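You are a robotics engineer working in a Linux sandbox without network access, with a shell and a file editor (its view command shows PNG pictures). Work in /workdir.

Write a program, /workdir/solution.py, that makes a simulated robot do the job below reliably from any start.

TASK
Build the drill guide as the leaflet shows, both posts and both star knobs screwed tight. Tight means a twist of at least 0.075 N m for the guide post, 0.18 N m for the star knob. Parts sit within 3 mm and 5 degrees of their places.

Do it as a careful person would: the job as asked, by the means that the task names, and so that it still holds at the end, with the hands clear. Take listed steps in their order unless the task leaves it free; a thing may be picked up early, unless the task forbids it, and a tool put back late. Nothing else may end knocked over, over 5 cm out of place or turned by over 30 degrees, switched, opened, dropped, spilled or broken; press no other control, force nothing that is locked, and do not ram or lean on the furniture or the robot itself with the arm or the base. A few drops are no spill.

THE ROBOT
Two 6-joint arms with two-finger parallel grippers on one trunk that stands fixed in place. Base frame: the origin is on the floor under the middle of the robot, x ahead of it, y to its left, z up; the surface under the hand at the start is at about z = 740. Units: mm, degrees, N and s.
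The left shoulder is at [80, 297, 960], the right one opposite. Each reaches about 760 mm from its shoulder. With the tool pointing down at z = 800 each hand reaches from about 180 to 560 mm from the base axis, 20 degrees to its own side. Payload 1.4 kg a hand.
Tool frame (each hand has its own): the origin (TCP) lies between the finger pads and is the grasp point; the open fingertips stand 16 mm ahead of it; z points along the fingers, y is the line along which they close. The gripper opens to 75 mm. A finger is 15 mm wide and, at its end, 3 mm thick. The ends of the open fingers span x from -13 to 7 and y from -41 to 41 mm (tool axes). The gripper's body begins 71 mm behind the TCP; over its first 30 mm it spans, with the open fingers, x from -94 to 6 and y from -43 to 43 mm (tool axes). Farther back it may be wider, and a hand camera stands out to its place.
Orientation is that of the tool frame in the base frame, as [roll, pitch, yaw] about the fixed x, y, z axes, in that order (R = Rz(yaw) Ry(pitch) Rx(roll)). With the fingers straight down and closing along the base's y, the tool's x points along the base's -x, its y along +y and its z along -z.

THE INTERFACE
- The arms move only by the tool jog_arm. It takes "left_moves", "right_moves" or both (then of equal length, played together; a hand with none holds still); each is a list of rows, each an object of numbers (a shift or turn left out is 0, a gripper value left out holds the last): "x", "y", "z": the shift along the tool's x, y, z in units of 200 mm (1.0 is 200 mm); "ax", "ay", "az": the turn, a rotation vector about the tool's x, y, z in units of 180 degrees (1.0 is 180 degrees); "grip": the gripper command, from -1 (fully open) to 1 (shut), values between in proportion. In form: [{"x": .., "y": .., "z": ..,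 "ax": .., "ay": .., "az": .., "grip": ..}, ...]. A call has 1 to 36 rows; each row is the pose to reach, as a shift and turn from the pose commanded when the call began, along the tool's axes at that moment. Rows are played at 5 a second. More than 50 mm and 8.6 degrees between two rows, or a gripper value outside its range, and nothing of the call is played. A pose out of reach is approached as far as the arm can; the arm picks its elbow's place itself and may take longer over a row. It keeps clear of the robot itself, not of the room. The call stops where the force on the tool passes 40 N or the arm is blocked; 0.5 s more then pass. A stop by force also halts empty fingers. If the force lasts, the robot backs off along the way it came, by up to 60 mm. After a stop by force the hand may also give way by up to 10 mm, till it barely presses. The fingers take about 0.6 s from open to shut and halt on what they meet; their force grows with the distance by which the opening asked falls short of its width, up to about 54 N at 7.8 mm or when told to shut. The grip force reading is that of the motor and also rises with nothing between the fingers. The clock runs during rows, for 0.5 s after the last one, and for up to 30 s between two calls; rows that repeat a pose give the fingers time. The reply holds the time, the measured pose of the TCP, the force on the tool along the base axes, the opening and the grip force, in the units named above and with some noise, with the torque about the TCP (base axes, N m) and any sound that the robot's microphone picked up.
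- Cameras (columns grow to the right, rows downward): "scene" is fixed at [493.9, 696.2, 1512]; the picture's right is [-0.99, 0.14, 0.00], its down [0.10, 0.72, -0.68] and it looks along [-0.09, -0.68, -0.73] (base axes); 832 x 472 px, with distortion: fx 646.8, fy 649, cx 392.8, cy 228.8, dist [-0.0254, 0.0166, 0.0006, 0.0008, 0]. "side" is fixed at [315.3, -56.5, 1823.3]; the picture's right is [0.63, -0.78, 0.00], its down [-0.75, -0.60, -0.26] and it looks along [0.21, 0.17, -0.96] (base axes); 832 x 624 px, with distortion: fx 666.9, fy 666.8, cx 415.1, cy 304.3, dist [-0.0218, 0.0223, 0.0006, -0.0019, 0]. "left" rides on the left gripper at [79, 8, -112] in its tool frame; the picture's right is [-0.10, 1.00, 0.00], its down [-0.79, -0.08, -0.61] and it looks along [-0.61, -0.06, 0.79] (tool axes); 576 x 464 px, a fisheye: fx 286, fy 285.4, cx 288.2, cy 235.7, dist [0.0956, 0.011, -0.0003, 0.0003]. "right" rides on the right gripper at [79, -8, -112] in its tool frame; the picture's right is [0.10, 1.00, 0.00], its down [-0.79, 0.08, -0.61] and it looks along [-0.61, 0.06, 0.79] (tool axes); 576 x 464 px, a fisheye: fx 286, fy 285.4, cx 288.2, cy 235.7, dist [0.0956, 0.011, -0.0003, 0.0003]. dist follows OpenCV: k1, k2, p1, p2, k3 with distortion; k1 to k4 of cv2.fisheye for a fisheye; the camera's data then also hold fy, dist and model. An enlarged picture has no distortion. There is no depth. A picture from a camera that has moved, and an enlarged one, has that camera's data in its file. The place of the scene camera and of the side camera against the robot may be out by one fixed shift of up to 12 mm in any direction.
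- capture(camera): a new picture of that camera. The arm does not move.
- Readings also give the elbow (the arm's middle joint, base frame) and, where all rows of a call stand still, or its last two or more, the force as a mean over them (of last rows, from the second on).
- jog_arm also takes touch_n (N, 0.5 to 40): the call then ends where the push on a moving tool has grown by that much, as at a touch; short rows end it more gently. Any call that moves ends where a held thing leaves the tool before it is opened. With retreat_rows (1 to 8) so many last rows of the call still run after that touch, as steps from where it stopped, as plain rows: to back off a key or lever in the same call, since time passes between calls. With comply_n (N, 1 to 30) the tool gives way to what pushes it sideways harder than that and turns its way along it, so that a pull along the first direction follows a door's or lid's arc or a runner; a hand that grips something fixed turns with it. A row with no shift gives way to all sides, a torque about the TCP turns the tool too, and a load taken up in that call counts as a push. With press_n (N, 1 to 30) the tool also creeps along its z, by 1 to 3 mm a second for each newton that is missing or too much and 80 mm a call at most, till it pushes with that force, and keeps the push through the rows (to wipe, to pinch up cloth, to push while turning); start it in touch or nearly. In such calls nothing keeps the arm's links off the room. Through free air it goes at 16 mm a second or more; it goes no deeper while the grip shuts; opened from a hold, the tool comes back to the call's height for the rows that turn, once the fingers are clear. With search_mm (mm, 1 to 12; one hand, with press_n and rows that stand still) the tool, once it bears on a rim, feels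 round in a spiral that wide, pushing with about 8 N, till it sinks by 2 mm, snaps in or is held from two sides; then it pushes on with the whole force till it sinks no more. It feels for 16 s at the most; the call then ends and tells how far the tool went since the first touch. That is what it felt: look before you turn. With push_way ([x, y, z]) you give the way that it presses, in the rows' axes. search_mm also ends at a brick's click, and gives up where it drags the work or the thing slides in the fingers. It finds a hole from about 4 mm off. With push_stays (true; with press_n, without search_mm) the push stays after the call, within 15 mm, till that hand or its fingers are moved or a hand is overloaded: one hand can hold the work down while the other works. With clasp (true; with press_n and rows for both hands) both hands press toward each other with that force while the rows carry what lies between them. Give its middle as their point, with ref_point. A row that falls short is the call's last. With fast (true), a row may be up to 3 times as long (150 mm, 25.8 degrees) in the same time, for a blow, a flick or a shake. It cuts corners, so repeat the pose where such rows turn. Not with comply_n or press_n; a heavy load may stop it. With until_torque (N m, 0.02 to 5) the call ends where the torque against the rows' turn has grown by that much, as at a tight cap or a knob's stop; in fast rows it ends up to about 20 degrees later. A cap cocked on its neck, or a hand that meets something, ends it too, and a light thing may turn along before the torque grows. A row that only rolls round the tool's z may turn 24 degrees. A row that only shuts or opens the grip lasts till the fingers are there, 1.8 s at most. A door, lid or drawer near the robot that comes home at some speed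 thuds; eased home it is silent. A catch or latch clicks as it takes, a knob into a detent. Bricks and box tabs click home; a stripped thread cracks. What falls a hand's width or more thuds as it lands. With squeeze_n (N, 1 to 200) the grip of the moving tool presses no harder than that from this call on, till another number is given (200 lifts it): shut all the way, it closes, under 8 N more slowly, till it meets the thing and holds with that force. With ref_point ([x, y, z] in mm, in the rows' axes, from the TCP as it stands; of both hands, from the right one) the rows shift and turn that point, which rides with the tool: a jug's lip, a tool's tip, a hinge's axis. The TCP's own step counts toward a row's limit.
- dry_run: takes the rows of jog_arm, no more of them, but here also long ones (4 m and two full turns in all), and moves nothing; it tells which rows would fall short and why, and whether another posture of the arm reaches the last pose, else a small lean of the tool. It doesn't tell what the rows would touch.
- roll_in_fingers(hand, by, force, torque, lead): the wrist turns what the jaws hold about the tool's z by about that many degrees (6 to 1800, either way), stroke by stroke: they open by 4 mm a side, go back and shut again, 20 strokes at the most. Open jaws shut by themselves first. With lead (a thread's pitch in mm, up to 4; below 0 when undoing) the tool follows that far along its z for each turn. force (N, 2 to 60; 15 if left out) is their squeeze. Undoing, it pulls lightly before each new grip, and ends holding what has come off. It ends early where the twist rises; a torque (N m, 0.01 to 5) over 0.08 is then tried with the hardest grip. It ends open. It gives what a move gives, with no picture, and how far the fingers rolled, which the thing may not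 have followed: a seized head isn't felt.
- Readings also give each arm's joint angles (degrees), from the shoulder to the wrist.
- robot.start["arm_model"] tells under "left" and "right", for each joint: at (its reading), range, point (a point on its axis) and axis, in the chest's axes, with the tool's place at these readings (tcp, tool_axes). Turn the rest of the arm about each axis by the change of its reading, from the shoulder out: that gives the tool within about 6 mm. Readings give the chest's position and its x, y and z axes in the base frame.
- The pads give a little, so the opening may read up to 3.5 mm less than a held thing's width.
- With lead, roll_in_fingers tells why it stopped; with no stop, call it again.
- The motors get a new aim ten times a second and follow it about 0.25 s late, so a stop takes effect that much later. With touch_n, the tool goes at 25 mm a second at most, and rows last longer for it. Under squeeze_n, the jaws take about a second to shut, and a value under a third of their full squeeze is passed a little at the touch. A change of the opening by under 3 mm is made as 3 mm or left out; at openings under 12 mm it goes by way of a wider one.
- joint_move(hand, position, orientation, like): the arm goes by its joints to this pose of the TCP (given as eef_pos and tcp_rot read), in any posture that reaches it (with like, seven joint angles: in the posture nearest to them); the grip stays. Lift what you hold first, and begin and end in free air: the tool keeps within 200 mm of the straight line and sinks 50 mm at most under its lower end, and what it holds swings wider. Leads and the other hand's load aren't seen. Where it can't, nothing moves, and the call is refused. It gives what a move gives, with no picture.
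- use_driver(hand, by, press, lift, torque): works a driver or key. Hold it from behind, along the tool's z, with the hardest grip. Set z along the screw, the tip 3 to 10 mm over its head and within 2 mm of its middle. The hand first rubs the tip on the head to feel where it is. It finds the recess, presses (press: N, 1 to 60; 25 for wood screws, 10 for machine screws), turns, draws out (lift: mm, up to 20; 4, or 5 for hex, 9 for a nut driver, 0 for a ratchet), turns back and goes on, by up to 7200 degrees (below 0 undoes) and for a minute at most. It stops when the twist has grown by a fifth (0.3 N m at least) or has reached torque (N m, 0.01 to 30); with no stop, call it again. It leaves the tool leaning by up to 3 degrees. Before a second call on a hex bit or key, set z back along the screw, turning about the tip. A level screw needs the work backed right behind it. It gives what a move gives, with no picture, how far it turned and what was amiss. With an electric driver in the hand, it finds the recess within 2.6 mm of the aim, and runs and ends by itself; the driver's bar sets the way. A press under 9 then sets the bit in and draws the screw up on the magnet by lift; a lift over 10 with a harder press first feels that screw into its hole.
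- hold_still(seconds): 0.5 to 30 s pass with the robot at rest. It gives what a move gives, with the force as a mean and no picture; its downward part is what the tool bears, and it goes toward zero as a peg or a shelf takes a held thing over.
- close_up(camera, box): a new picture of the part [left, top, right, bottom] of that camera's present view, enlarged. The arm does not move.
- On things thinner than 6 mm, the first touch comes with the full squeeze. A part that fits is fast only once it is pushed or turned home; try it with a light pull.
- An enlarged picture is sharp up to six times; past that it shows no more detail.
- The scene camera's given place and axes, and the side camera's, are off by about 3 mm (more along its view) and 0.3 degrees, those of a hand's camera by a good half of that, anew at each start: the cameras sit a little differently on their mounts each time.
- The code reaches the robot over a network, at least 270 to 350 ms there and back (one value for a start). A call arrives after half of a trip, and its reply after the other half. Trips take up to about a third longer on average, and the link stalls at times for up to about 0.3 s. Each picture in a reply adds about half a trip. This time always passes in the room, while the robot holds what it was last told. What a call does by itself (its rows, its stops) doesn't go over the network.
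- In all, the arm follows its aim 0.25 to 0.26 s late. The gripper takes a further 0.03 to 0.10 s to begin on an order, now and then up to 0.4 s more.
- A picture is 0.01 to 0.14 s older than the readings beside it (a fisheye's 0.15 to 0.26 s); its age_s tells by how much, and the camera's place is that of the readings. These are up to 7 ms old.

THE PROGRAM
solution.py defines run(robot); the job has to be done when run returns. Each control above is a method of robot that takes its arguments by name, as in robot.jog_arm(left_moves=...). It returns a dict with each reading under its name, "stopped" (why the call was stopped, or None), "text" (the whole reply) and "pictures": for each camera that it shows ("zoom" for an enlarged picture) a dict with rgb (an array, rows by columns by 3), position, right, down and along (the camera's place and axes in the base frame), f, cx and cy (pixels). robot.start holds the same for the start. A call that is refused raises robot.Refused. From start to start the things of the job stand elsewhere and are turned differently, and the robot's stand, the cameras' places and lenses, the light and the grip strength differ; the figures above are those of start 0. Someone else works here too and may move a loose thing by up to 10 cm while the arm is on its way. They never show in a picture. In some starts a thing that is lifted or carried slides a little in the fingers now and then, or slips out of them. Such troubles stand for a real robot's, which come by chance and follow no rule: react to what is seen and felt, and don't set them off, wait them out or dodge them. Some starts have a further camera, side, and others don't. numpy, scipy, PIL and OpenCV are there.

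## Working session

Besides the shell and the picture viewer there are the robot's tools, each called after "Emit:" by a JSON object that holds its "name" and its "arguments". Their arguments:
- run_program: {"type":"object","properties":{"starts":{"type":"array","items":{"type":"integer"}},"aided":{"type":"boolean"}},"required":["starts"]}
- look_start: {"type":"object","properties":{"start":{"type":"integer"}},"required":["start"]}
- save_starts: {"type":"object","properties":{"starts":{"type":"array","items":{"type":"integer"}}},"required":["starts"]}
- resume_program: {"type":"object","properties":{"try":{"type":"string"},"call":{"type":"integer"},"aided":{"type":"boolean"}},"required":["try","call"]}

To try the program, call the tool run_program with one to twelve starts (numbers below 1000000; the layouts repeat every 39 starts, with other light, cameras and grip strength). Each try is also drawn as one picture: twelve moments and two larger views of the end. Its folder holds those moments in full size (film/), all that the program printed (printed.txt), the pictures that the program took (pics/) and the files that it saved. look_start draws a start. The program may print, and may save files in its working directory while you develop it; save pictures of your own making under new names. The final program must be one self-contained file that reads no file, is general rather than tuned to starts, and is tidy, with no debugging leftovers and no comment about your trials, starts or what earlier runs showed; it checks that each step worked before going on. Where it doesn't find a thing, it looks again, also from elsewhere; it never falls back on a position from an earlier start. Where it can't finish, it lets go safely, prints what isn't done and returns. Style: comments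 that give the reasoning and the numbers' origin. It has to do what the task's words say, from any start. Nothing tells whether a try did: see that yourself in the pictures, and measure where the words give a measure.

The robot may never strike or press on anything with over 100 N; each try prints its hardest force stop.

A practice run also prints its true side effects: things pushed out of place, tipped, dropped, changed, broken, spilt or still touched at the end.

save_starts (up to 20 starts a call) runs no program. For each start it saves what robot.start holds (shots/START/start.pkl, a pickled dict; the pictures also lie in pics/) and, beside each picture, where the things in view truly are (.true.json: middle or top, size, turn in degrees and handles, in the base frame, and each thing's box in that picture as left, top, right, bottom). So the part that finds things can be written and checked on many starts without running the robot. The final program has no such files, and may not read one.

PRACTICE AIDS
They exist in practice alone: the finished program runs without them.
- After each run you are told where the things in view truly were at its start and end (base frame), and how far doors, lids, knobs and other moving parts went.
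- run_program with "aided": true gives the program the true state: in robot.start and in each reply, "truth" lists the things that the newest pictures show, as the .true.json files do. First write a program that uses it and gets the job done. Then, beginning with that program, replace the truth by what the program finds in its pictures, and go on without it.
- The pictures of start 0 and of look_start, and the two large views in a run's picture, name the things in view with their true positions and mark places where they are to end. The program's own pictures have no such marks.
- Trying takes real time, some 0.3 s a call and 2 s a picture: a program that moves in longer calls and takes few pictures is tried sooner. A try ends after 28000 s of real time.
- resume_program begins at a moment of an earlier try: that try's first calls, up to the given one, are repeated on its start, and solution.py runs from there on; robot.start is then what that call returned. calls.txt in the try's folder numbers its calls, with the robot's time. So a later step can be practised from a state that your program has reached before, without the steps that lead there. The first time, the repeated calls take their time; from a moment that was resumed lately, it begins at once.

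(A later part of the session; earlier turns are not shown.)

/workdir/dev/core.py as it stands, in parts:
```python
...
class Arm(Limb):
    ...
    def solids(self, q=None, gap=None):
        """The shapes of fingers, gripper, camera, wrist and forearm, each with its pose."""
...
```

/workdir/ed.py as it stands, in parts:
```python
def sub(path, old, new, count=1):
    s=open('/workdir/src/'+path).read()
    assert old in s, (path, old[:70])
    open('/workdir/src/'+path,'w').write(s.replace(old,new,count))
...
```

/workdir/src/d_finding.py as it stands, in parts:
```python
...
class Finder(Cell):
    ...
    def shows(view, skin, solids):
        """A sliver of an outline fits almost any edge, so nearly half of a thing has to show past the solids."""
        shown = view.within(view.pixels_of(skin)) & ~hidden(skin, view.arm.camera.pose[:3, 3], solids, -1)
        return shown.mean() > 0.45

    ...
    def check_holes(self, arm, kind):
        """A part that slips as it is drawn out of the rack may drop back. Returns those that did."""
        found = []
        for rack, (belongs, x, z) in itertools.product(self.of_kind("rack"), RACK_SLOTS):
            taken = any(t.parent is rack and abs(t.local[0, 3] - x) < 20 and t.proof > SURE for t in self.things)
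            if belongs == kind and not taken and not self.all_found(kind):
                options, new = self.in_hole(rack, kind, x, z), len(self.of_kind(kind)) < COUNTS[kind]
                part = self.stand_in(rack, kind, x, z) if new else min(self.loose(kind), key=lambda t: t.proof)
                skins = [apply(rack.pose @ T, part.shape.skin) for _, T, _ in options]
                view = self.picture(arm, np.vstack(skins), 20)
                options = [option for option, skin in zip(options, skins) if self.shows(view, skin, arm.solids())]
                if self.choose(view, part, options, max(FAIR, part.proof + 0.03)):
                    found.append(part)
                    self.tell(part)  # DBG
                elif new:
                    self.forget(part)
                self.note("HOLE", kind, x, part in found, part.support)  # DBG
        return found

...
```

```bash
cd /workdir; cat > /tmp/e1.py <<'EOF'
from ed import sub
sub('d_finding.py',"""                options = [option for option, skin in zip(options, skins) if self.shows(view, skin, arm.solids())]
""","""                hand = arm.solids()[:3]
                options = [option for option, skin in zip(options, skins) if self.shows(view, skin, hand)]
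""")
EOF
PYTHONPATH=. python3 /tmp/e1.py; ./build.sh; python3 final.py; grep -nE "FAILED|INJECT|choose|HOLE|believed" runs/045_start146/log.txt | cut -c1-200 | tail -50
```

```text
2662 lines; longest 120 over120: 0
667:211   381    post believed [571.4   87.1  836.95] foot 746.5 lean 0.1 true [566.  90. 836.] [746. 927.] 0 -1.0
670:213   387 INJECT drop post [571.9   88.37 883.36] 4 6
671:213   387 FAILED the post was dropped
703:216   390 choose post [0.   0.48 0.   0.   0.   0.   0.   0.   0.44 0.48 0.   0.   0.   0.   0.   0.   0.   0.   0.  ]
705:216   390    post believed [551.6   84.17 853.87] foot 766.8 lean 15.9 true [570.  83. 836.] [745. 927.] 7 -4.0
706:216   390 HOLE post 0 True 0.48
741:221   401 choose post [0.74 0.   0.   0.58 0.58 0.   0.   0.   0.   0.   0.   0.   0.   0.   0.   0.   0.   0.   0.  ]
743:221   401    post believed [574.87  81.5  836.16] foot 746.2 lean 6.3 true [570.  83. 836.] [745. 927.] 7 -4.0
744:221   401 HOLE post 0 True 0.74
757:224   413 choose post [0.   0.   0.   0.   0.66]
759:224   413    post believed [579.24  77.73 836.53] foot 747.3 lean 9.6 true [570.  83. 836.] [745. 927.] 7 -4.0
770:232   425    post believed [573.54 152.68 837.14] foot 746.6 lean 0.0 true [567. 156. 836.] [746. 927.] 0 -1.0
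773:234   431 INJECT drop post [574.77 152.23 885.17] 4 6
774:234   431 FAILED the post was dropped
805:237   434 choose post [0.73 0.42 0.   0.   0.   0.   0.   0.   0.   0.   0.   0.   0.   0.   0.   0.   0.   0.   0.56]
807:237   434    post believed [575.18 153.43 836.58] foot 746.1 lean 1.2 true [567. 155. 836.] [746. 927.] 0 -1.0
808:237   434 HOLE post -65 True 0.73
821:239   442 choose post [0.57 0.   0.   0.   0.   0.47]
823:239   442    post believed [573.   149.   837.15] foot 746.7 lean 1.9 true [567. 155. 836.] [746. 927.] 0 -1.0
838:248   456    post believed [574.78 151.35 837.44] foot 747.0 lean 0.8 true [567. 155. 836.] [746. 927.] 0 -1.0
842:250   462 INJECT drop post [574.12 151.41 886.3 ] 4 6
843:250   462 FAILED the post was dropped
874:253   465 choose post [0 0 0 0 0 0 0 0 0 0 0 0 0 0 0 0 0 0 0]
875:253   465 HOLE post -65 False 0.0
918:254   465    post believed [463.54 185.56 769.05] foot 754.0 lean 80.5 true [467. 183. 764.] [735. 794.] 104 75.0
929:256   475 choose post [0.51 0.59 0.59 0.48 0.48]
933:256   475    post believed [471.74 183.76 765.15] foot 787.6 lean 104.3 true [467. 183. 764.] [735. 794.] 104 75.0
950:267   508    post believed [473.39 179.23 767.59] foot 792.5 lean 105.9 true [467. 183. 764.] [735. 794.] 104 75.0
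955:270   512    post believed [471.25 178.78 807.2 ] foot 826.9 lean 102.6 true [464. 180. 806.] [778. 834.] 103 75.0
963:277   530    post believed [ 280.23 -281.56  745.69] foot 744.1 lean 89.0 true [ 279. -278.  746.] [739. 753.] 90 -84.0
973:285   540    post believed [ 281.03 -279.18  746.07] foot 745.4 lean 89.6 true [ 279. -278.  746.] [739. 753.] 90 -84.0
978:288   545    post believed [ 283.09 -279.16  787.77] foot 786.7 lean 89.3 true [ 283. -278.  790.] [781. 798.] 89 -84.0
982:289   550 FAILED the post slipped out of the fingers
1002:293   553    seat believed [241.02 111.56 747.  ] foot 740.0 lean 0.0 true [236. 111. 747.] [740. 754.] 0 -143.0
1022:294   553 choose post [0 0 0 0 0 0 0 0 0 0 0 0 0 0 0 0 0 0 0]
1023:294   553 HOLE post -65 False 0.0
1068:295   553    post believed [403.89 -67.49 769.26] foot 786.8 lean 101.1 true [396. -68. 756.] [749. 763.] 90 -51.0
1080:297   566 choose post [0.66 0.54 0.47 0.44 0.  ]
1084:297   566    post believed [411.94 -59.8  755.96] foot 756.3 lean 90.2 true [396. -68. 756.] [749. 763.] 90 -51.0
1100:306   593    post believed [414.1  -58.2  760.06] foot 758.3 lean 88.9 true [396. -68. 756.] [749. 763.] 90 -51.0
1107:309   597    post believed [413.82 -55.75 806.14] foot 803.3 lean 88.2 true [397. -65. 801.] [792. 810.] 89 -49.0
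1115:318   615    post believed [361.49 395.71 745.78] foot 745.9 lean 90.0 true [348. 380. 746.] [738. 754.] 90 -24.0
1125:329   629    post believed [360.61 391.65 746.05] foot 747.4 lean 90.8 true [348. 380. 746.] [738. 754.] 90 -24.0
1135:334   636    post believed [356.69 378.32 793.81] foot 812.4 lean 101.9 true [350. 383. 813.] [803. 822.] 89 -24.0
1151:336   646 FAILED the post can't be made out in the fingers
1174:346   671    post believed [358.51 392.76 746.08] foot 746.7 lean 90.4 true [352. 393. 746.] [738. 754.] 90 -23.0
1175:346   671 FAILED the post can't be made out in the fingers
1185:358   685    post believed [359.37 393.44 746.26] foot 746.0 lean 89.9 true [352. 393. 746.] [738. 754.] 90 -23.0
1192:361   690    post believed [356.06 393.82 788.61] foot 785.7 lean 88.1 true [349. 394. 787.] [779. 795.] 89 -23.0
1196:362   697 FAILED the post slipped out of the fingers
```

Emit:
{"name": "run_program", "arguments": {"starts": [300,301,302,303,304,305,306,307,308,309]}}

```text
start 300: the program ran to its end; ended at 1527 s after 805 calls; force stops 0; side effects: none; picture: runs/046_start300/film.png
truly, at the start (base frame, mm): drill guide base middle [402.0, 1.0, 753.0], turned -92.0 degrees; centre insert middle [492.0, 173.0, 752.0], turned -80.0 degrees; drill bush middle [639.0, 90.0, 770.0], turned -102.0 degrees; spring seat middle [410.0, 271.0, 747.0], turned -125.0 degrees; return spring middle [333.0, 185.0, 767.0], turned -117.0 degrees; spring seat middle [399.0, 366.0, 747.0], turned -71.0 degrees; return spring middle [556.0, 342.0, 767.0], turned -122.0 degrees; chuck carriage middle [557.0, -162.0, 806.0], turned -90.0 degrees; top yoke middle [419.0, -200.0, 748.0], turned -91.0 degrees; guide post middle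 [665.0, 213.0, 836.0], turned -12.0 degrees; star knob middle [468.0, -360.0, 750.0], turned 8.0 degrees; guide post middle [651.0, 149.0, 836.0], turned -12.0 degrees; star knob middle [520.0, -327.0, 750.0], turned -31.0 degrees; carriage rest middle [557.0, -162.0, 776.0], turned -90.0 degrees; post rack middle [651.0, 149.0, 757.0], turned -102.0 degrees
truly, at the end (base frame, mm): drill guide base middle [361.0, 1.0, 753.0], turned -90.0 degrees; centre insert middle [362.0, 1.0, 757.0], turned -80.0 degrees; drill bush middle [362.0, 1.0, 765.0], turned -130.0 degrees; spring seat middle [361.0, 61.0, 773.0], turned -140.0 degrees; return spring middle [361.0, -58.0, 807.0], turned -143.0 degrees; spring seat middle [361.0, -58.0, 773.0], turned -107.0 degrees; return spring middle [361.0, 62.0, 807.0], turned 176.0 degrees; chuck carriage middle [361.0, 2.0, 839.0], turned -90.0 degrees; top yoke middle [361.0, 1.0, 914.0], turned -90.0 degrees; guide post middle [361.0, -59.0, 843.0], turned -60.0 degrees; star knob middle [361.0, 61.0, 932.0], turned 45.0 degrees; guide post middle [361.0, 61.0, 843.0], turned -40.0 degrees; star knob middle [361.0, -59.0, 932.0], turned -31.0 degrees; carriage rest middle [556.0, -163.0, 776.0], turned -90.0 degrees
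The drill guide is built.

start 301: the program ran to its end; ended at 1605 s after 800 calls; force stops 0; side effects: none; picture: runs/046_start301/film.png
truly, at the start (base frame, mm): drill guide base middle [453.0, -64.0, 753.0], turned -99.0 degrees; centre insert middle [532.0, 70.0, 752.0], turned -80.0 degrees; drill bush middle [698.0, 77.0, 770.0], turned -56.0 degrees; spring seat middle [549.0, 166.0, 747.0], turned -96.0 degrees; return spring middle [490.0, 163.0, 767.0], turned -127.0 degrees; spring seat middle [433.0, 258.0, 747.0], turned -96.0 degrees; return spring middle [476.0, 109.0, 767.0], turned -84.0 degrees; chuck carriage middle [695.0, -230.0, 806.0], turned -72.0 degrees; top yoke middle [446.0, -253.0, 748.0], turned -93.0 degrees; guide post middle [628.0, 180.0, 836.0], turned 34.0 degrees; star knob middle [369.0, -381.0, 750.0], turned 1.0 degrees; guide post middle [665.0, 127.0, 836.0], turned 34.0 degrees; star knob middle [562.0, -314.0, 750.0], turned -5.0 degrees
truly, at the end (base frame, mm): drill guide base middle [365.0, -3.0, 753.0], turned -89.0 degrees; centre insert middle [365.0, -3.0, 757.0], turned -125.0 degrees; drill bush middle [365.0, -4.0, 765.0], turned -119.0 degrees; spring seat middle [364.0, 57.0, 773.0], turned -145.0 degrees; return spring middle [367.0, -63.0, 807.0], turned -156.0 degrees; spring seat middle [366.0, -63.0, 773.0], turned -154.0 degrees; return spring middle [364.0, 56.0, 807.0], turned -111.0 degrees; chuck carriage middle [365.0, -2.0, 839.0], turned -89.0 degrees; top yoke middle [365.0, -3.0, 914.0], turned -89.0 degrees; guide post middle [366.0, -63.0, 843.0], turned -19.0 degrees; star knob middle [366.0, -63.0, 932.0], turned 33.0 degrees; guide post middle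 [364.0, 57.0, 843.0], turned 0.0 degrees; star knob middle [364.0, 57.0, 932.0], turned -11.0 degrees
The drill guide is built.

start 302: the program ran to its end; ended at 1517 s after 769 calls; force stops 0; side effects: none; picture: runs/046_start302/film.png
truly, at the start (base frame, mm): drill guide base middle [433.0, -7.0, 753.0], turned -82.0 degrees; centre insert middle [463.0, 140.0, 752.0], turned -105.0 degrees; drill bush middle [565.0, 31.0, 770.0], turned -91.0 degrees; spring seat middle [379.0, 145.0, 747.0], turned -93.0 degrees; return spring middle [328.0, 219.0, 767.0], turned -81.0 degrees; spring seat middle [541.0, 288.0, 747.0], turned -62.0 degrees; return spring middle [426.0, 254.0, 767.0], turned -100.0 degrees; chuck carriage middle [587.0, -170.0, 806.0], turned -76.0 degrees; top yoke middle [469.0, -256.0, 748.0], turned -97.0 degrees; guide post middle [567.0, 156.0, 836.0], turned -1.0 degrees; star knob middle [405.0, -390.0, 750.0], turned -34.0 degrees; guide post middle [566.0, 91.0, 836.0], turned -1.0 degrees; star knob middle [562.0, -335.0, 750.0], turned 30.0 degrees; carriage rest middle [587.0, -170.0, 776.0], turned -76.0 degrees
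truly, at the end (base frame, mm): drill guide base middle [359.0, 3.0, 753.0], turned -88.0 degrees; centre insert middle [359.0, 3.0, 757.0], turned -101.0 degrees; drill bush middle [359.0, 4.0, 765.0], turned -92.0 degrees; spring seat middle [361.0, -57.0, 773.0], turned -100.0 degrees; return spring middle [361.0, -56.0, 807.0], turned -104.0 degrees; spring seat middle [356.0, 63.0, 773.0], turned -117.0 degrees; return spring middle [357.0, 62.0, 807.0], turned -112.0 degrees; chuck carriage middle [359.0, 3.0, 839.0], turned -87.0 degrees; top yoke middle [359.0, 4.0, 914.0], turned -88.0 degrees; guide post middle [357.0, 63.0, 843.0], turned -37.0 degrees; star knob middle [362.0, -57.0, 932.0], turned -26.0 degrees; guide post middle [362.0, -57.0, 843.0], turned -28.0 degrees; star knob middle [357.0, 63.0, 932.0], turned 46.0 degrees; carriage rest middle [583.0, -171.0, 776.0], turned -76.0 degrees
The drill guide is built.

start 303: the program ran to its end; ended at 1517 s after 784 calls; force stops 0; side effects: none; picture: runs/046_start303/film.png
truly, at the start (base frame, mm): drill guide base middle [407.0, 64.0, 753.0], turned -116.0 degrees; centre insert middle [557.0, 104.0, 752.0], turned -82.0 degrees; drill bush middle [651.0, 132.0, 770.0], turned -90.0 degrees; spring seat middle [391.0, 249.0, 747.0], turned -112.0 degrees; return spring middle [306.0, 196.0, 767.0], turned -80.0 degrees; spring seat middle [457.0, 285.0, 747.0], turned -108.0 degrees; return spring middle [548.0, 317.0, 767.0], turned -68.0 degrees; chuck carriage middle [659.0, -111.0, 806.0], turned -96.0 degrees; top yoke middle [371.0, -138.0, 748.0], turned -67.0 degrees; guide post middle [650.0, 257.0, 836.0], turned 0.0 degrees; star knob middle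 [444.0, -278.0, 750.0], turned -12.0 degrees; guide post middle [650.0, 192.0, 836.0], turned 0.0 degrees; star knob middle [587.0, -137.0, 750.0], turned -4.0 degrees
truly, at the end (base frame, mm): drill guide base middle [358.0, 61.0, 753.0], turned -90.0 degrees; centre insert middle [359.0, 62.0, 757.0], turned -89.0 degrees; drill bush middle [359.0, 61.0, 765.0], turned -119.0 degrees; spring seat middle [358.0, 2.0, 773.0], turned -129.0 degrees; return spring middle [359.0, 122.0, 807.0], turned -53.0 degrees; spring seat middle [358.0, 121.0, 773.0], turned -126.0 degrees; return spring middle [358.0, 2.0, 807.0], turned -127.0 degrees; chuck carriage middle [359.0, 62.0, 839.0], turned -90.0 degrees; top yoke middle [359.0, 61.0, 914.0], turned -90.0 degrees; guide post middle [359.0, 1.0, 843.0], turned -40.0 degrees; star knob middle [359.0, 1.0, 932.0], turned -30.0 degrees; guide post middle [358.0, 121.0, 843.0], turned -19.0 degrees; star knob middle [358.0, 121.0, 932.0], turned -21.0 degrees
Trying again: things have moved round the seat
The drill guide is built.

start 304: the program ran to its end; ended at 1563 s after 786 calls; force stops 0; side effects: none; picture: runs/046_start304/film.png
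truly, at the start (base frame, mm): drill guide base middle [436.0, -18.0, 753.0], turned -100.0 degrees; centre insert middle [415.0, 120.0, 752.0], turned -113.0 degrees; drill bush middle [615.0, 157.0, 770.0], turned -98.0 degrees; spring seat middle [500.0, 180.0, 747.0], turned -101.0 degrees; return spring middle [336.0, 206.0, 767.0], turned -70.0 degrees; spring seat middle [435.0, 274.0, 747.0], turned -128.0 degrees; return spring middle [377.0, 291.0, 767.0], turned -55.0 degrees; chuck carriage middle [578.0, -277.0, 806.0], turned -102.0 degrees; top yoke middle [407.0, -240.0, 748.0], turned -86.0 degrees; guide post middle [632.0, 281.0, 836.0], turned -8.0 degrees; star knob middle [423.0, -388.0, 750.0], turned -23.0 degrees; guide post middle [623.0, 216.0, 836.0], turned -8.0 degrees; star knob middle [484.0, -267.0, 750.0], turned 26.0 degrees; carriage rest middle [578.0, -277.0, 776.0], turned -102.0 degrees; post rack middle [623.0, 216.0, 757.0], turned -98.0 degrees
truly, at the end (base frame, mm): drill guide base middle [357.0, -17.0, 753.0], turned -89.0 degrees; centre insert middle [358.0, -17.0, 757.0], turned -116.0 degrees; drill bush middle [358.0, -17.0, 765.0], turned -139.0 degrees; spring seat middle [357.0, -77.0, 773.0], turned -157.0 degrees; return spring middle [358.0, -77.0, 807.0], turned -85.0 degrees; spring seat middle [356.0, 43.0, 773.0], turned -165.0 degrees; return spring middle [356.0, 43.0, 807.0], turned -112.0 degrees; chuck carriage middle [357.0, -17.0, 839.0], turned -89.0 degrees; top yoke middle [357.0, -18.0, 914.0], turned -89.0 degrees; guide post middle [358.0, -77.0, 843.0], turned -59.0 degrees; star knob middle [356.0, 43.0, 932.0], turned -15.0 degrees; guide post middle [356.0, 43.0, 843.0], turned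 -29.0 degrees; star knob middle [358.0, -77.0, 932.0], turned 30.0 degrees; carriage rest middle [573.0, -278.0, 776.0], turned -102.0 degrees; post rack middle [622.0, 216.0, 757.0], turned -98.0 degrees
Trying again: the seat is no longer where it was
Trying again: the carriage slipped out of the fingers
The drill guide is built.

start 305: the program ran to its end; ended at 1550 s after 789 calls; force stops 0; side effects: none; picture: runs/046_start305/film.png
truly, at the start (base frame, mm): drill guide base middle [430.0, 14.0, 753.0], turned -79.0 degrees; centre insert middle [440.0, 163.0, 752.0], turned -73.0 degrees; drill bush middle [570.0, 142.0, 770.0], turned -107.0 degrees; spring seat middle [356.0, 282.0, 747.0], turned -86.0 degrees; return spring middle [337.0, 205.0, 767.0], turned -77.0 degrees; spring seat middle [413.0, 265.0, 747.0], turned -90.0 degrees; return spring middle [309.0, 270.0, 767.0], turned -104.0 degrees; chuck carriage middle [672.0, -161.0, 806.0], turned -88.0 degrees; top yoke middle [383.0, -191.0, 748.0], turned -97.0 degrees; guide post middle [607.0, 261.0, 836.0], turned -17.0 degrees; star knob middle [465.0, -202.0, 750.0], turned -6.0 degrees; guide post middle [588.0, 199.0, 836.0], turned -17.0 degrees; star knob middle [481.0, -256.0, 750.0], turned 5.0 degrees; post rack middle [588.0, 199.0, 757.0], turned -107.0 degrees
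truly, at the end (base frame, mm): drill guide base middle [360.0, -2.0, 753.0], turned -90.0 degrees; centre insert middle [360.0, -1.0, 757.0], turned -128.0 degrees; drill bush middle [361.0, -1.0, 765.0], turned -140.0 degrees; spring seat middle [361.0, -61.0, 773.0], turned -145.0 degrees; return spring middle [361.0, -62.0, 807.0], turned -108.0 degrees; spring seat middle [360.0, 58.0, 773.0], turned -105.0 degrees; return spring middle [360.0, 59.0, 807.0], turned -99.0 degrees; chuck carriage middle [360.0, -1.0, 839.0], turned -90.0 degrees; top yoke middle [360.0, -2.0, 914.0], turned -90.0 degrees; guide post middle [360.0, 58.0, 843.0], turned -50.0 degrees; star knob middle [360.0, -61.0, 932.0], turned -27.0 degrees; guide post middle [360.0, -62.0, 843.0], turned -70.0 degrees; star knob middle [360.0, 58.0, 932.0], turned -15.0 degrees; post rack middle [588.0, 199.0, 757.0], turned -107.0 degrees
The drill guide is built.

start 306: the program ran to its end; ended at 1521 s after 770 calls; force stops 0; side effects: none; picture: runs/046_start306/film.png
truly, at the start (base frame, mm): drill guide base middle [415.0, -54.0, 753.0], turned -91.0 degrees; centre insert middle [444.0, 120.0, 752.0], turned -106.0 degrees; drill bush middle [641.0, 43.0, 770.0], turned -62.0 degrees; spring seat middle [366.0, 165.0, 747.0], turned -84.0 degrees; return spring middle [412.0, 218.0, 767.0], turned -86.0 degrees; spring seat middle [472.0, 218.0, 747.0], turned -74.0 degrees; return spring middle [368.0, 214.0, 767.0], turned -59.0 degrees; chuck carriage middle [616.0, -136.0, 806.0], turned -95.0 degrees; top yoke middle [358.0, -247.0, 748.0], turned -97.0 degrees; guide post middle [582.0, 153.0, 836.0], turned 28.0 degrees; star knob middle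 [359.0, -372.0, 750.0], turned 2.0 degrees; guide post middle [613.0, 96.0, 836.0], turned 28.0 degrees; star knob middle [542.0, -262.0, 750.0], turned -40.0 degrees; post rack middle [613.0, 96.0, 757.0], turned -62.0 degrees; carriage rest middle [616.0, -136.0, 776.0], turned -95.0 degrees
truly, at the end (base frame, mm): drill guide base middle [362.0, 1.0, 753.0], turned -89.0 degrees; centre insert middle [362.0, 2.0, 757.0], turned -133.0 degrees; drill bush middle [362.0, 2.0, 765.0], turned -65.0 degrees; spring seat middle [361.0, 61.0, 773.0], turned -45.0 degrees; return spring middle [362.0, -60.0, 807.0], turned -126.0 degrees; spring seat middle [362.0, -59.0, 773.0], turned -116.0 degrees; return spring middle [362.0, 61.0, 807.0], turned -102.0 degrees; chuck carriage middle [361.0, 1.0, 839.0], turned -89.0 degrees; top yoke middle [362.0, 1.0, 914.0], turned -89.0 degrees; guide post middle [362.0, -59.0, 843.0], turned 10.0 degrees; star knob middle [361.0, 61.0, 932.0], turned 43.0 degrees; guide post middle [361.0, 61.0, 843.0], turned 0.0 degrees; star knob middle [362.0, -59.0, 932.0], turned -40.0 degrees
The drill guide is built.

start 307: the program ran to its end; ended at 1538 s after 772 calls; force stops 0; side effects: none; picture: runs/046_start307/film.png
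truly, at the start (base frame, mm): drill guide base middle [434.0, 82.0, 753.0], turned -116.0 degrees; centre insert middle [457.0, 230.0, 752.0], turned -92.0 degrees; drill bush middle [636.0, 219.0, 770.0], turned -92.0 degrees; spring seat middle [488.0, 310.0, 747.0], turned -80.0 degrees; return spring middle [340.0, 215.0, 767.0], turned -89.0 degrees; spring seat middle [410.0, 367.0, 747.0], turned -80.0 degrees; return spring middle [336.0, 351.0, 767.0], turned -91.0 degrees; chuck carriage middle [592.0, -58.0, 806.0], turned -76.0 degrees; top yoke middle [460.0, -114.0, 748.0], turned -92.0 degrees; guide post middle [640.0, 344.0, 836.0], turned -2.0 degrees; star knob middle [347.0, -198.0, 750.0], turned -38.0 degrees; guide post middle [638.0, 279.0, 836.0], turned -2.0 degrees; star knob middle [424.0, -302.0, 750.0], turned 9.0 degrees; post rack middle [638.0, 279.0, 757.0], turned -92.0 degrees; carriage rest middle [592.0, -58.0, 776.0], turned -76.0 degrees
truly, at the end (base frame, mm): drill guide base middle [344.0, -3.0, 753.0], turned -91.0 degrees; centre insert middle [344.0, -3.0, 757.0], turned -100.0 degrees; drill bush middle [345.0, -4.0, 765.0], turned -131.0 degrees; spring seat middle [343.0, -63.0, 773.0], turned -147.0 degrees; return spring middle [344.0, -62.0, 807.0], turned -127.0 degrees; spring seat middle [346.0, 57.0, 773.0], turned -148.0 degrees; return spring middle [346.0, 56.0, 807.0], turned -131.0 degrees; chuck carriage middle [345.0, -3.0, 839.0], turned -91.0 degrees; top yoke middle [345.0, -3.0, 914.0], turned -91.0 degrees; guide post middle [346.0, 57.0, 843.0], turned -49.0 degrees; star knob middle [346.0, 57.0, 932.0], turned -21.0 degrees; guide post middle [343.0, -63.0, 843.0], turned -61.0 degrees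; star knob middle [343.0, -63.0, 932.0], turned 26.0 degrees; post rack middle [638.0, 279.0, 757.0], turned -92.0 degrees
The drill guide is built.

start 308: the program ran to its end; ended at 1487 s after 738 calls; force stops 0; side effects: none; picture: runs/046_start308/film.png
truly, at the start (base frame, mm): drill guide base middle [439.0, 22.0, 753.0], turned -111.0 degrees; centre insert middle [506.0, 179.0, 752.0], turned -85.0 degrees; drill bush middle [599.0, 125.0, 770.0], turned -100.0 degrees; spring seat middle [407.0, 245.0, 747.0], turned -70.0 degrees; return spring middle [413.0, 194.0, 767.0], turned -89.0 degrees; spring seat middle [474.0, 332.0, 747.0], turned -76.0 degrees; return spring middle [404.0, 348.0, 767.0], turned -121.0 degrees; chuck carriage middle [608.0, -225.0, 806.0], turned -86.0 degrees; top yoke middle [413.0, -168.0, 748.0], turned -83.0 degrees; guide post middle [620.0, 248.0, 836.0], turned -10.0 degrees; star knob middle [420.0, -334.0, 750.0], turned 26.0 degrees; guide post middle [609.0, 184.0, 836.0], turned -10.0 degrees; star knob middle [489.0, -253.0, 750.0], turned 12.0 degrees; post rack middle [609.0, 184.0, 757.0], turned -100.0 degrees; carriage rest middle [608.0, -225.0, 776.0], turned -86.0 degrees
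truly, at the end (base frame, mm): drill guide base middle [360.0, 20.0, 753.0], turned -91.0 degrees; centre insert middle [361.0, 20.0, 757.0], turned -133.0 degrees; drill bush middle [361.0, 19.0, 765.0], turned -142.0 degrees; spring seat middle [361.0, 80.0, 773.0], turned -73.0 degrees; return spring middle [360.0, -40.0, 807.0], turned -138.0 degrees; spring seat middle [360.0, -40.0, 773.0], turned -145.0 degrees; return spring middle [361.0, 79.0, 807.0], turned -148.0 degrees; chuck carriage middle [361.0, 19.0, 839.0], turned -91.0 degrees; top yoke middle [360.0, 19.0, 914.0], turned -91.0 degrees; guide post middle [360.0, -40.0, 843.0], turned -71.0 degrees; star knob middle [360.0, -40.0, 932.0], turned 29.0 degrees; guide post middle [361.0, 80.0, 843.0], turned -20.0 degrees; star knob middle [361.0, 80.0, 932.0], turned 42.0 degrees; carriage rest middle [605.0, -225.0, 776.0], turned -86.0 degrees; post rack middle [609.0, 184.0, 757.0], turned -100.0 degrees
The drill guide is built.

start 309: the program ran to its end; ended at 1563 s after 798 calls; force stops 0; side effects: none; picture: runs/046_start309/film.png
truly, at the start (base frame, mm): drill guide base middle [455.0, 0.0, 753.0], turned -91.0 degrees; centre insert middle [347.0, 48.0, 752.0], turned -56.0 degrees; drill bush middle [644.0, 145.0, 770.0], turned -73.0 degrees; spring seat middle [465.0, 149.0, 747.0], turned -96.0 degrees; return spring middle [363.0, 185.0, 767.0], turned -103.0 degrees; spring seat middle [524.0, 175.0, 747.0], turned -114.0 degrees; return spring middle [430.0, 270.0, 767.0], turned -71.0 degrees; chuck carriage middle [652.0, -243.0, 806.0], turned -113.0 degrees; top yoke middle [357.0, -255.0, 748.0], turned -48.0 degrees; guide post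 middle [608.0, 265.0, 836.0], turned 17.0 degrees; star knob middle [470.0, -247.0, 750.0], turned -33.0 degrees; guide post middle [626.0, 203.0, 836.0], turned 17.0 degrees; star knob middle [544.0, -352.0, 750.0], turned -28.0 degrees
truly, at the end (base frame, mm): drill guide base middle [456.0, 0.0, 753.0], turned -91.0 degrees; centre insert middle [456.0, -1.0, 757.0], turned -20.0 degrees; drill bush middle [456.0, -1.0, 765.0], turned -117.0 degrees; spring seat middle [457.0, 60.0, 773.0], turned -87.0 degrees; return spring middle [458.0, 61.0, 807.0], turned -143.0 degrees; spring seat middle [455.0, -60.0, 773.0], turned -142.0 degrees; return spring middle [455.0, -60.0, 807.0], turned -99.0 degrees; chuck carriage middle [456.0, 0.0, 839.0], turned -91.0 degrees; top yoke middle [456.0, -1.0, 914.0], turned -91.0 degrees; guide post middle [455.0, -60.0, 843.0], turned -42.0 degrees; star knob middle [457.0, 60.0, 932.0], turned -49.0 degrees; guide post middle [457.0, 60.0, 843.0], turned -11.0 degrees; star knob middle [455.0, -60.0, 932.0], turned -51.0 degrees; carriage rest middle [645.0, -244.0, 776.0], turned -113.0 degrees; post rack middle [626.0, 203.0, 757.0], turned -73.0 degrees
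The drill guide is built.
```

```bash
cd /workdir; cp solution.py solution_v3.py; rm -rf src_v12; cp -r src src_v12; ls runs/046_start304; cat runs/046_start30*/printed.txt
```

```text
calls.txt
film
film.png
pics
printed.txt
solution.py
The drill guide is built.
The drill guide is built.
The drill guide is built.
Trying again: things have moved round the seat
The drill guide is built.
Trying again: the seat is no longer where it was
Trying again: the carriage slipped out of the fingers
The drill guide is built.
The drill guide is built.
The drill guide is built.
The drill guide is built.
The drill guide is built.
The drill guide is built.
```

View /workdir/runs/046_start304/film.png

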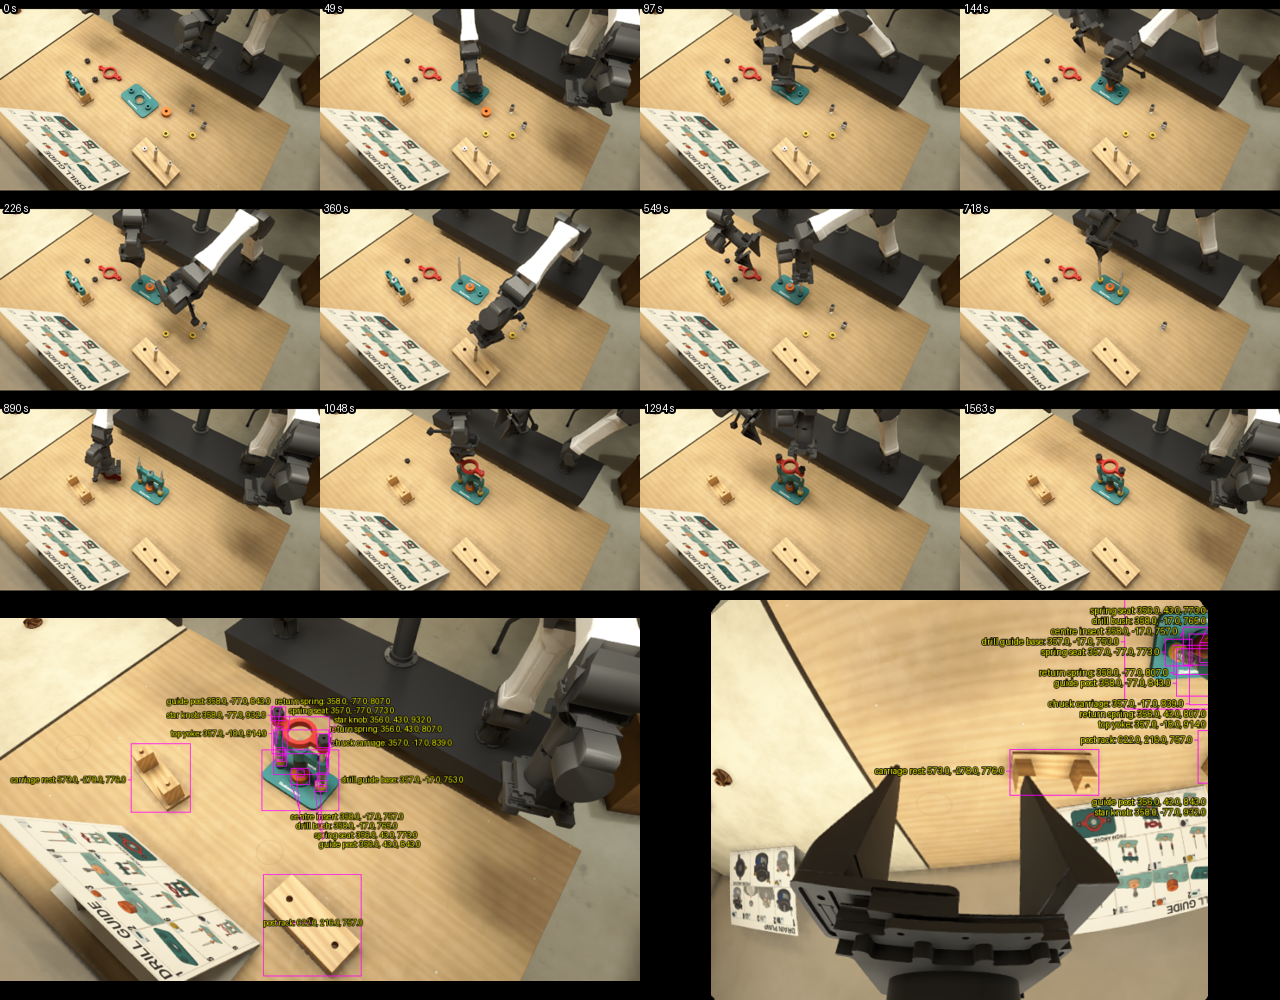

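```bash
cd /workdir; head -5 runs/046_start304/calls.txt | cut -c1-250; grep -n "roll_in" runs/046_start304/calls.txt | cut -c1-330 | head -70
```

```text
1 2.6 s jog_arm
2 2.9 s close_up
3 3.5 s capture
4 4.1 s close_up
5 5.1 s close_up
```

```bash
cd /workdir; cat src/f_job.py | grep -v "# DBG"
```

```text
# ---------------------------------------------------------------------------------------------
# The job
# ---------------------------------------------------------------------------------------------

POST_TOP = BOSS_TOP - POST_FOOT + POST_LENGTH
SHOULDER = BOSS_TOP - POST_FOOT + POST_SHOULDER
# The pitch in mm, the rise of the twist that ends a stroke in N m, and the squeeze in N. The task
# asks for 0.075 and 0.18 N m.
THREADS = {"post": (1.5, 0.1, 40), "knob": (1.0, 0.2, 24)}
# Here both hands reach the tops of both posts with the fingers nearly upright.
WORK_SPOT = np.array([360.0, 0.0])


class Job(Hands):
    def __init__(self, robot):
        super().__init__(robot)
        self.steps = []

    @staticmethod
    def leaflet(base):
        """The leaflet's steps, in their order. The play at a gate includes the chamfers."""
        both = (-POST_X, POST_X)
        return ([Place(base, "insert", 0, POCKET_FLOOR, [(16, 1.9)]), Place(base, "bush", 0, 9, [(29, 2.0)])]
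                + [Place(base, "post", x, BOSS_TOP - POST_FOOT, [(BOSS_TOP, 1.7)], thread=4.8) for x in both]
                + [Place(base, "seat", x, BOSS_TOP, [(POST_TOP, 4), (SHOULDER, 1.2)]) for x in both]
                + [Place(base, "spring", x, BOSS_TOP + 14, [(POST_TOP, 4), (SHOULDER, 2)]) for x in both]
                + [Place(base, "carriage", 0, 47, [(POST_TOP, 3.5), (SHOULDER, 1.5)], both, under=48),
                   Place(base, "yoke", 0, SHOULDER + 0.7, [(POST_TOP, 0.9)], both)]
                + [Place(base, "knob", x, SHOULDER + 16.7, [(POST_TOP, 1.0)], thread=6.3) for x in both])

    def persist(self, action, *arguments, tries=12):
        """Does a step, and begins it anew after a trouble; what was lost is sought first."""
        lost = None
        for left in reversed(range(tries)):
            try:
                if lost:
                    self.search(lost.kind, lost.near)
                return action(*arguments)
            except Failed as trouble:
                if not left:
                    raise
                print("Trying again:", trouble)
                lost = trouble if isinstance(trouble, Lost) else None

    def free_room(self, part, T, enough):
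        """How far the part, in the pose T, would be from all other things."""
        return clearance([(part.shape, T)], [(t.shape, t.pose) for t in self.things if t is not part], enough)

    def draw_base_near(self):
        """Sets the bare base square before the robot, where there is room round it."""
        if not self.of_kind("base"):
            self.search("base", WORK_SPOT)
        base = self.of_kind("base")[0]

        def cost(T):
            askew = np.arcsin(abs(T[0, 0])) / DEG
            return norm(T[:2, 3] - WORK_SPOT) + askew + 3 * (35 - self.free_room(base, T, 35))

        poses = [base.shape.resting(WORK_SPOT + (x, y), turn, 0) for x in range(-40, 61, 20)
                 for y in range(-60, 61, 20) for turn in (75, 90, 105)]
        T = min((T for T in poses if self.free_room(base, T, 35) > 15), key=cost, default=base.pose)
        for arm in self.arms:
            if arm.held:
                return self.set_down(arm, T @ spun(180 * (base.pose[:3, 0] @ T[:3, 0] < 0)))
        if cost(T) < cost(base.pose) - 25:
            self.carry(base, [T])

    def rearrange(self, part, plan):
        """Lays a part that can't be built in as it lies somewhere handier: upright if a hand can do
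        that, and else where the plan for it is best. The table leaves the hand about 85 degrees to
        swing through, so a part that is upside down is laid on its side first."""
        standing = {"post": (), "carriage": (), "spring": (0,), "bush": (0,)}.get(part.kind, (0, 10, 18))
        spots = []
        for arm in sorted(self.arms, key=lambda a: norm(a.shoulder - part.middle)):
            side = np.sign(arm.shoulder[1])
            points = [np.array([x, side * y]) for x in range(280, 521, 40) for y in range(160, 481, 40)]
            spot = max(points, key=lambda p: self.free_room(part, part.shape.resting(p, 0, 0), 150)
                       - norm(p - [420, side * 300]) / 4)
            spots.append((spot, heading(arm.shoulder[:2] - spot) + 90))

        def poses(tilt):
            found = [part.shape.resting(spot, azimuth + turn, tilt)
                     for spot, azimuth in spots for turn in range(0, 360, 45 if tilt else 360)]
            return [T for T in found if self.free_room(part, T, 12) > 10]

        def prospect(T):
            with self.belief.trial():
                part.put(None, T, np.zeros(6))
                return plan(part)[0]

        if lean(part.pose) > 135:
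            return self.carry(part, (T for tilt in (90, 100, 108) for T in poses(tilt)))
        if self.carry(part, (T for tilt in standing for T in poses(tilt))):
            return True
        return lean(part.pose) > 45 and self.carry(part, sorted(poses(LYING[part.kind]), key=prospect, reverse=True))

    def fetch(self, place):
        """Returns the arm that holds a part for the place, picking one up if need be."""
        for arm in self.arms:
            if arm.held:
                return arm
        grip = GRIPS[place.kind]

        @functools.cache
        def leaving(part, arm, *hold):
            return self.ease_of_putting(part, place, arm, grip.way(*hold))

        def plan(part):
            return self.plan(part, grip, self.takes(part, grip, True), functools.partial(leaving, part), place.turns)

        for relaid in range(4):
            if not self.loose(place.kind):
                self.search(place.kind, place.pose[:3, 3])
            parts = self.loose(place.kind)
            # One that hangs in the work, or has fallen and may lie across it, has to be dealt with first.
            parts = [part for part in parts if part.root is place.base or lean(part.pose) > 12] or parts
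            (score, arm, way, _), part = max(((plan(part), part) for part in parts), key=lambda pair: pair[0][0])
            # A part is laid elsewhere once if the hold on it would be poor, and again if there is none. The
            # bush and the knobs fit too closely for a hand that slants as much as it must to take them lying.
            poor = -12 if part.lies and part.kind in ("bush", "knob") and relaid < 2 else -np.inf if relaid else -30
            if score > poor or relaid == 3 or not self.rearrange(part, plan):
                break
        if arm is None:
            if part.lies or not part.parent and part.kind != "carriage":
                self.nudge(part)
            raise Lost(part, "can't be brought to its place from where it seems to be")
        self.grasp(arm, part, grip, way)
        return arm

    def build_in(self, place):
        if place.part is None:
            arm = self.fetch(place)
            try:
                self.put(arm, place)
            except Slipped as slip:
                if norm((slip.near - place.pose[:3, 3])[:2]) > 30:
                    raise
                # It fell right over its place, and may have gone in.
                part = Thing(self.belief, place.kind, place.base, place.local @ shift(z=place.thread), np.zeros(6))
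                self.things = self.things + [part]
                self.release(arm)
                self.back_off(arm, part)
                place.base.doubt(3)
                self.confirm(place, part, [arm])
        if place.thread:
            self.screw(place, *THREADS[place.kind])
        place.done, self.attempts = True, []

    def build(self):
        self.persist(self.survey, tries=2)
        self.persist(self.draw_base_near, tries=5)
        self.steps = self.leaflet(self.of_kind("base")[0])
        for place in self.steps:
            self.persist(self.build_in, place)

    def clear_away(self):
        """Puts back what a hand still holds, and takes both hands away."""
        for arm in self.arms:
            with contextlib.suppress(Failed):
                if arm.held:
                    self.put_back(arm)
            with contextlib.suppress(Failed):
                self.park(arm)


def run(robot):
    job = Job(robot)
    try:
        job.build()
    except Exception as trouble:    # whatever went wrong, the hands are to let go safely
        print("Stopped:", trouble)
    job.clear_away()
    undone = [place.kind for place in job.steps if not place.done] if job.steps else ["the whole guide"]
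    print("Not done: " + ", ".join(undone) if undone else "The drill guide is built.")
```

```bash
cd /workdir; grep -n "def screw" -B2 -A110 src/e_hands.py | cut -d- -f2- | grep -v "# DBG" | cut -c1-130; awk '{print $4}' runs/046_start304/calls.txt | sort | uniq -c
```

```text
        return best

557:    def screw(self, place, pitch, tight, squeeze):
        """Turns the part clockwise, stroke by stroke, until it is home and the fingers slip on it."""
        part, grip = place.part, GRIPS[place.kind]
        (_, tilt, first, span), arm = max(((self.sweep(arm, place), arm) for arm in self.arms), key=lambda s: s[0])
        if span < 30:
            raise Failed("no room to turn the %s" % part.kind)
        helper, guides = self.other(arm), [t for t in self.family(place.base) if t.kind in ("base", "yoke")]

        def way(turned):
            return shift(*place.pose[:2, 3], part.pose[2, 3]) @ grip.way(first - turned, tilt)

        def arc(start, end):
            return [arm.as_read(way(a)) for a in np.linspace(start, end, 2 + int(abs(end - start) / 7.9))[1:]]

        def stroke(length, **options):
            """Grips, turns, lets go and goes back. Returns how far it turned before a stop, or None."""
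            place.base.doubt(1.2)
            self.belief.loosen(part, spread(0.05, 0.4, 0.1, 30 * bool(part.shape.period)))
            if not self.look(arm, guides + [part], doubts=(5,)):
                self.back_off(arm, part)
                raise Lost(place.base)
            self.settle(arm, way(0), 1.2, TIP, pace=0.5)
            self.set_gap(arm, 0, squeeze_n=squeeze, rest=0)
            if not grip.holds(arm.gap):
                self.set_gap(arm, grip.opening)
                self.back_off(arm, part)
                raise Failed("the fingers did not close on the %s" % part.kind)
            before = arm.pose
            stopped = self.jog(arm, arc(0, length), rest=0, press_n=8, push_way=(-arm.read[2, :3]).tolist(), **options)
            turned = -difference(before, arm.pose)[5] / DEG
            self.jog(arm, [arm.aim] + arc(turned, 0), grip.opening, rest=0)
            part.local = part.local @ shift(z=-np.clip(place.miss(part)[1], 0, pitch * turned / 360)) @ spun(-turned)
            return turned if stopped else None

        def is_home():
            """The joints' friction may pass for a rising twist early in the thread, so the height is measured."""
            self.belief.loosen(part, spread(0, 1.5, 0, 0))
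            for eye in eyes:
                self.look(eye, guides + [part], foot, 20, (4,))
            return place.miss(part)[1] < 2

        self.park(helper)
        self.travel(arm, self.stand_off(part, way(0)), grip.opening)
        at_work = [solid for a in np.linspace(0, span, 7) for solid in arm.solids(arm.posture(way(a), -10))]
        foot = apply(place.pose, list(itertools.product((-16, 16), (-16, 16), (-5, 25))))
        eyes = [arm] + [helper] * self.watch_from_aside(helper, foot, guides + [part], at_work)
        stops = 0
        for _ in range(int(1.5 * place.thread / pitch * 360 / span) + 5):
            turned = stroke(span, until_torque=tight)
            stops = 0 if turned is None else stops + 1 if turned < 45 else 1
            if stops >= 2 and is_home():
                break
        else:
            if not is_home():
                self.back_off(arm, part)
                raise Failed("the %s does not go down its thread" % part.kind)
        # The torque reading is too rough to trust alone. Fingers that slip at this squeeze give
        # about twice the twist that is asked, and the thread bears much more.
        for _ in range(2):
            stroke(min(span, 65 if grip.lobes else 40))
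        self.back_off(arm, part)
     42 capture
    225 close_up
    519 jog_arm
```

```bash
cd /workdir; grep -n "def screw" -A75 src/e_hands.py | grep DBG | cut -c1-220; for f in $(ls -t runs/*/log.txt | head -150); do c=$(grep -c "stroke" $f); [ "$c" -gt 40 ] && echo $f $c; done | head -5; ls dev; ls *.md notes* 2>/dev/null
```

```text
561-        self.note("sweep", arm.side, tilt, first, span)  # DBG
588-            self.note("stroke", squeeze, "%.0f" % turned, bool(stopped), self.reply[arm.side + "_wrist_torque"][2], "dz %.1f" % (arm.pose[2, 3] - before[2, 3]), "gap", arm.gap, "left %.2f" % place.miss(part)[1], self
598-            self.note("  home?", place.miss(part)[1], part.support)  # DBG
621-        self.note("screwed", np.array(place.miss(part)), self.true(part))  # DBG
runs/032_start36/log.txt 70
runs/032_start40/log.txt 58
runs/032_start38/log.txt 58
runs/032_start42/log.txt 59
runs/032_start33/log.txt 59
__pycache__
col1.py
core.py
dbg.py
err1.pkl
err1.py
err2.py
errdata.py
exp_base.py
feas1.py
flip.pkl
flip.py
flip2.py
fr1.py
fr2.py
geo.py
grip1.py
grip2.py
grip3.py
heldstat.py
idstat.py
k1.py
k2.py
k3.py
k4.py
k5.py
lab.py
lay.py
lk.py
lk2.py
mask1.py
mask2.py
mc.py
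meas1.py
off1.py
off2.py
off3.py
off4.py
pk.pkl
pk.py
pk2.py
pk3.py
pk4.py
plans.json
play1.py
reach2.py
sim.py
t1.py
tint1.py
troubles.json
vis0.py
x1.py
x10.py
x11.py
x12.py
x13.py
x2.py
x3.py
x4.py
x5.py
x6.py
x7.py
x8.py
x9.py
```

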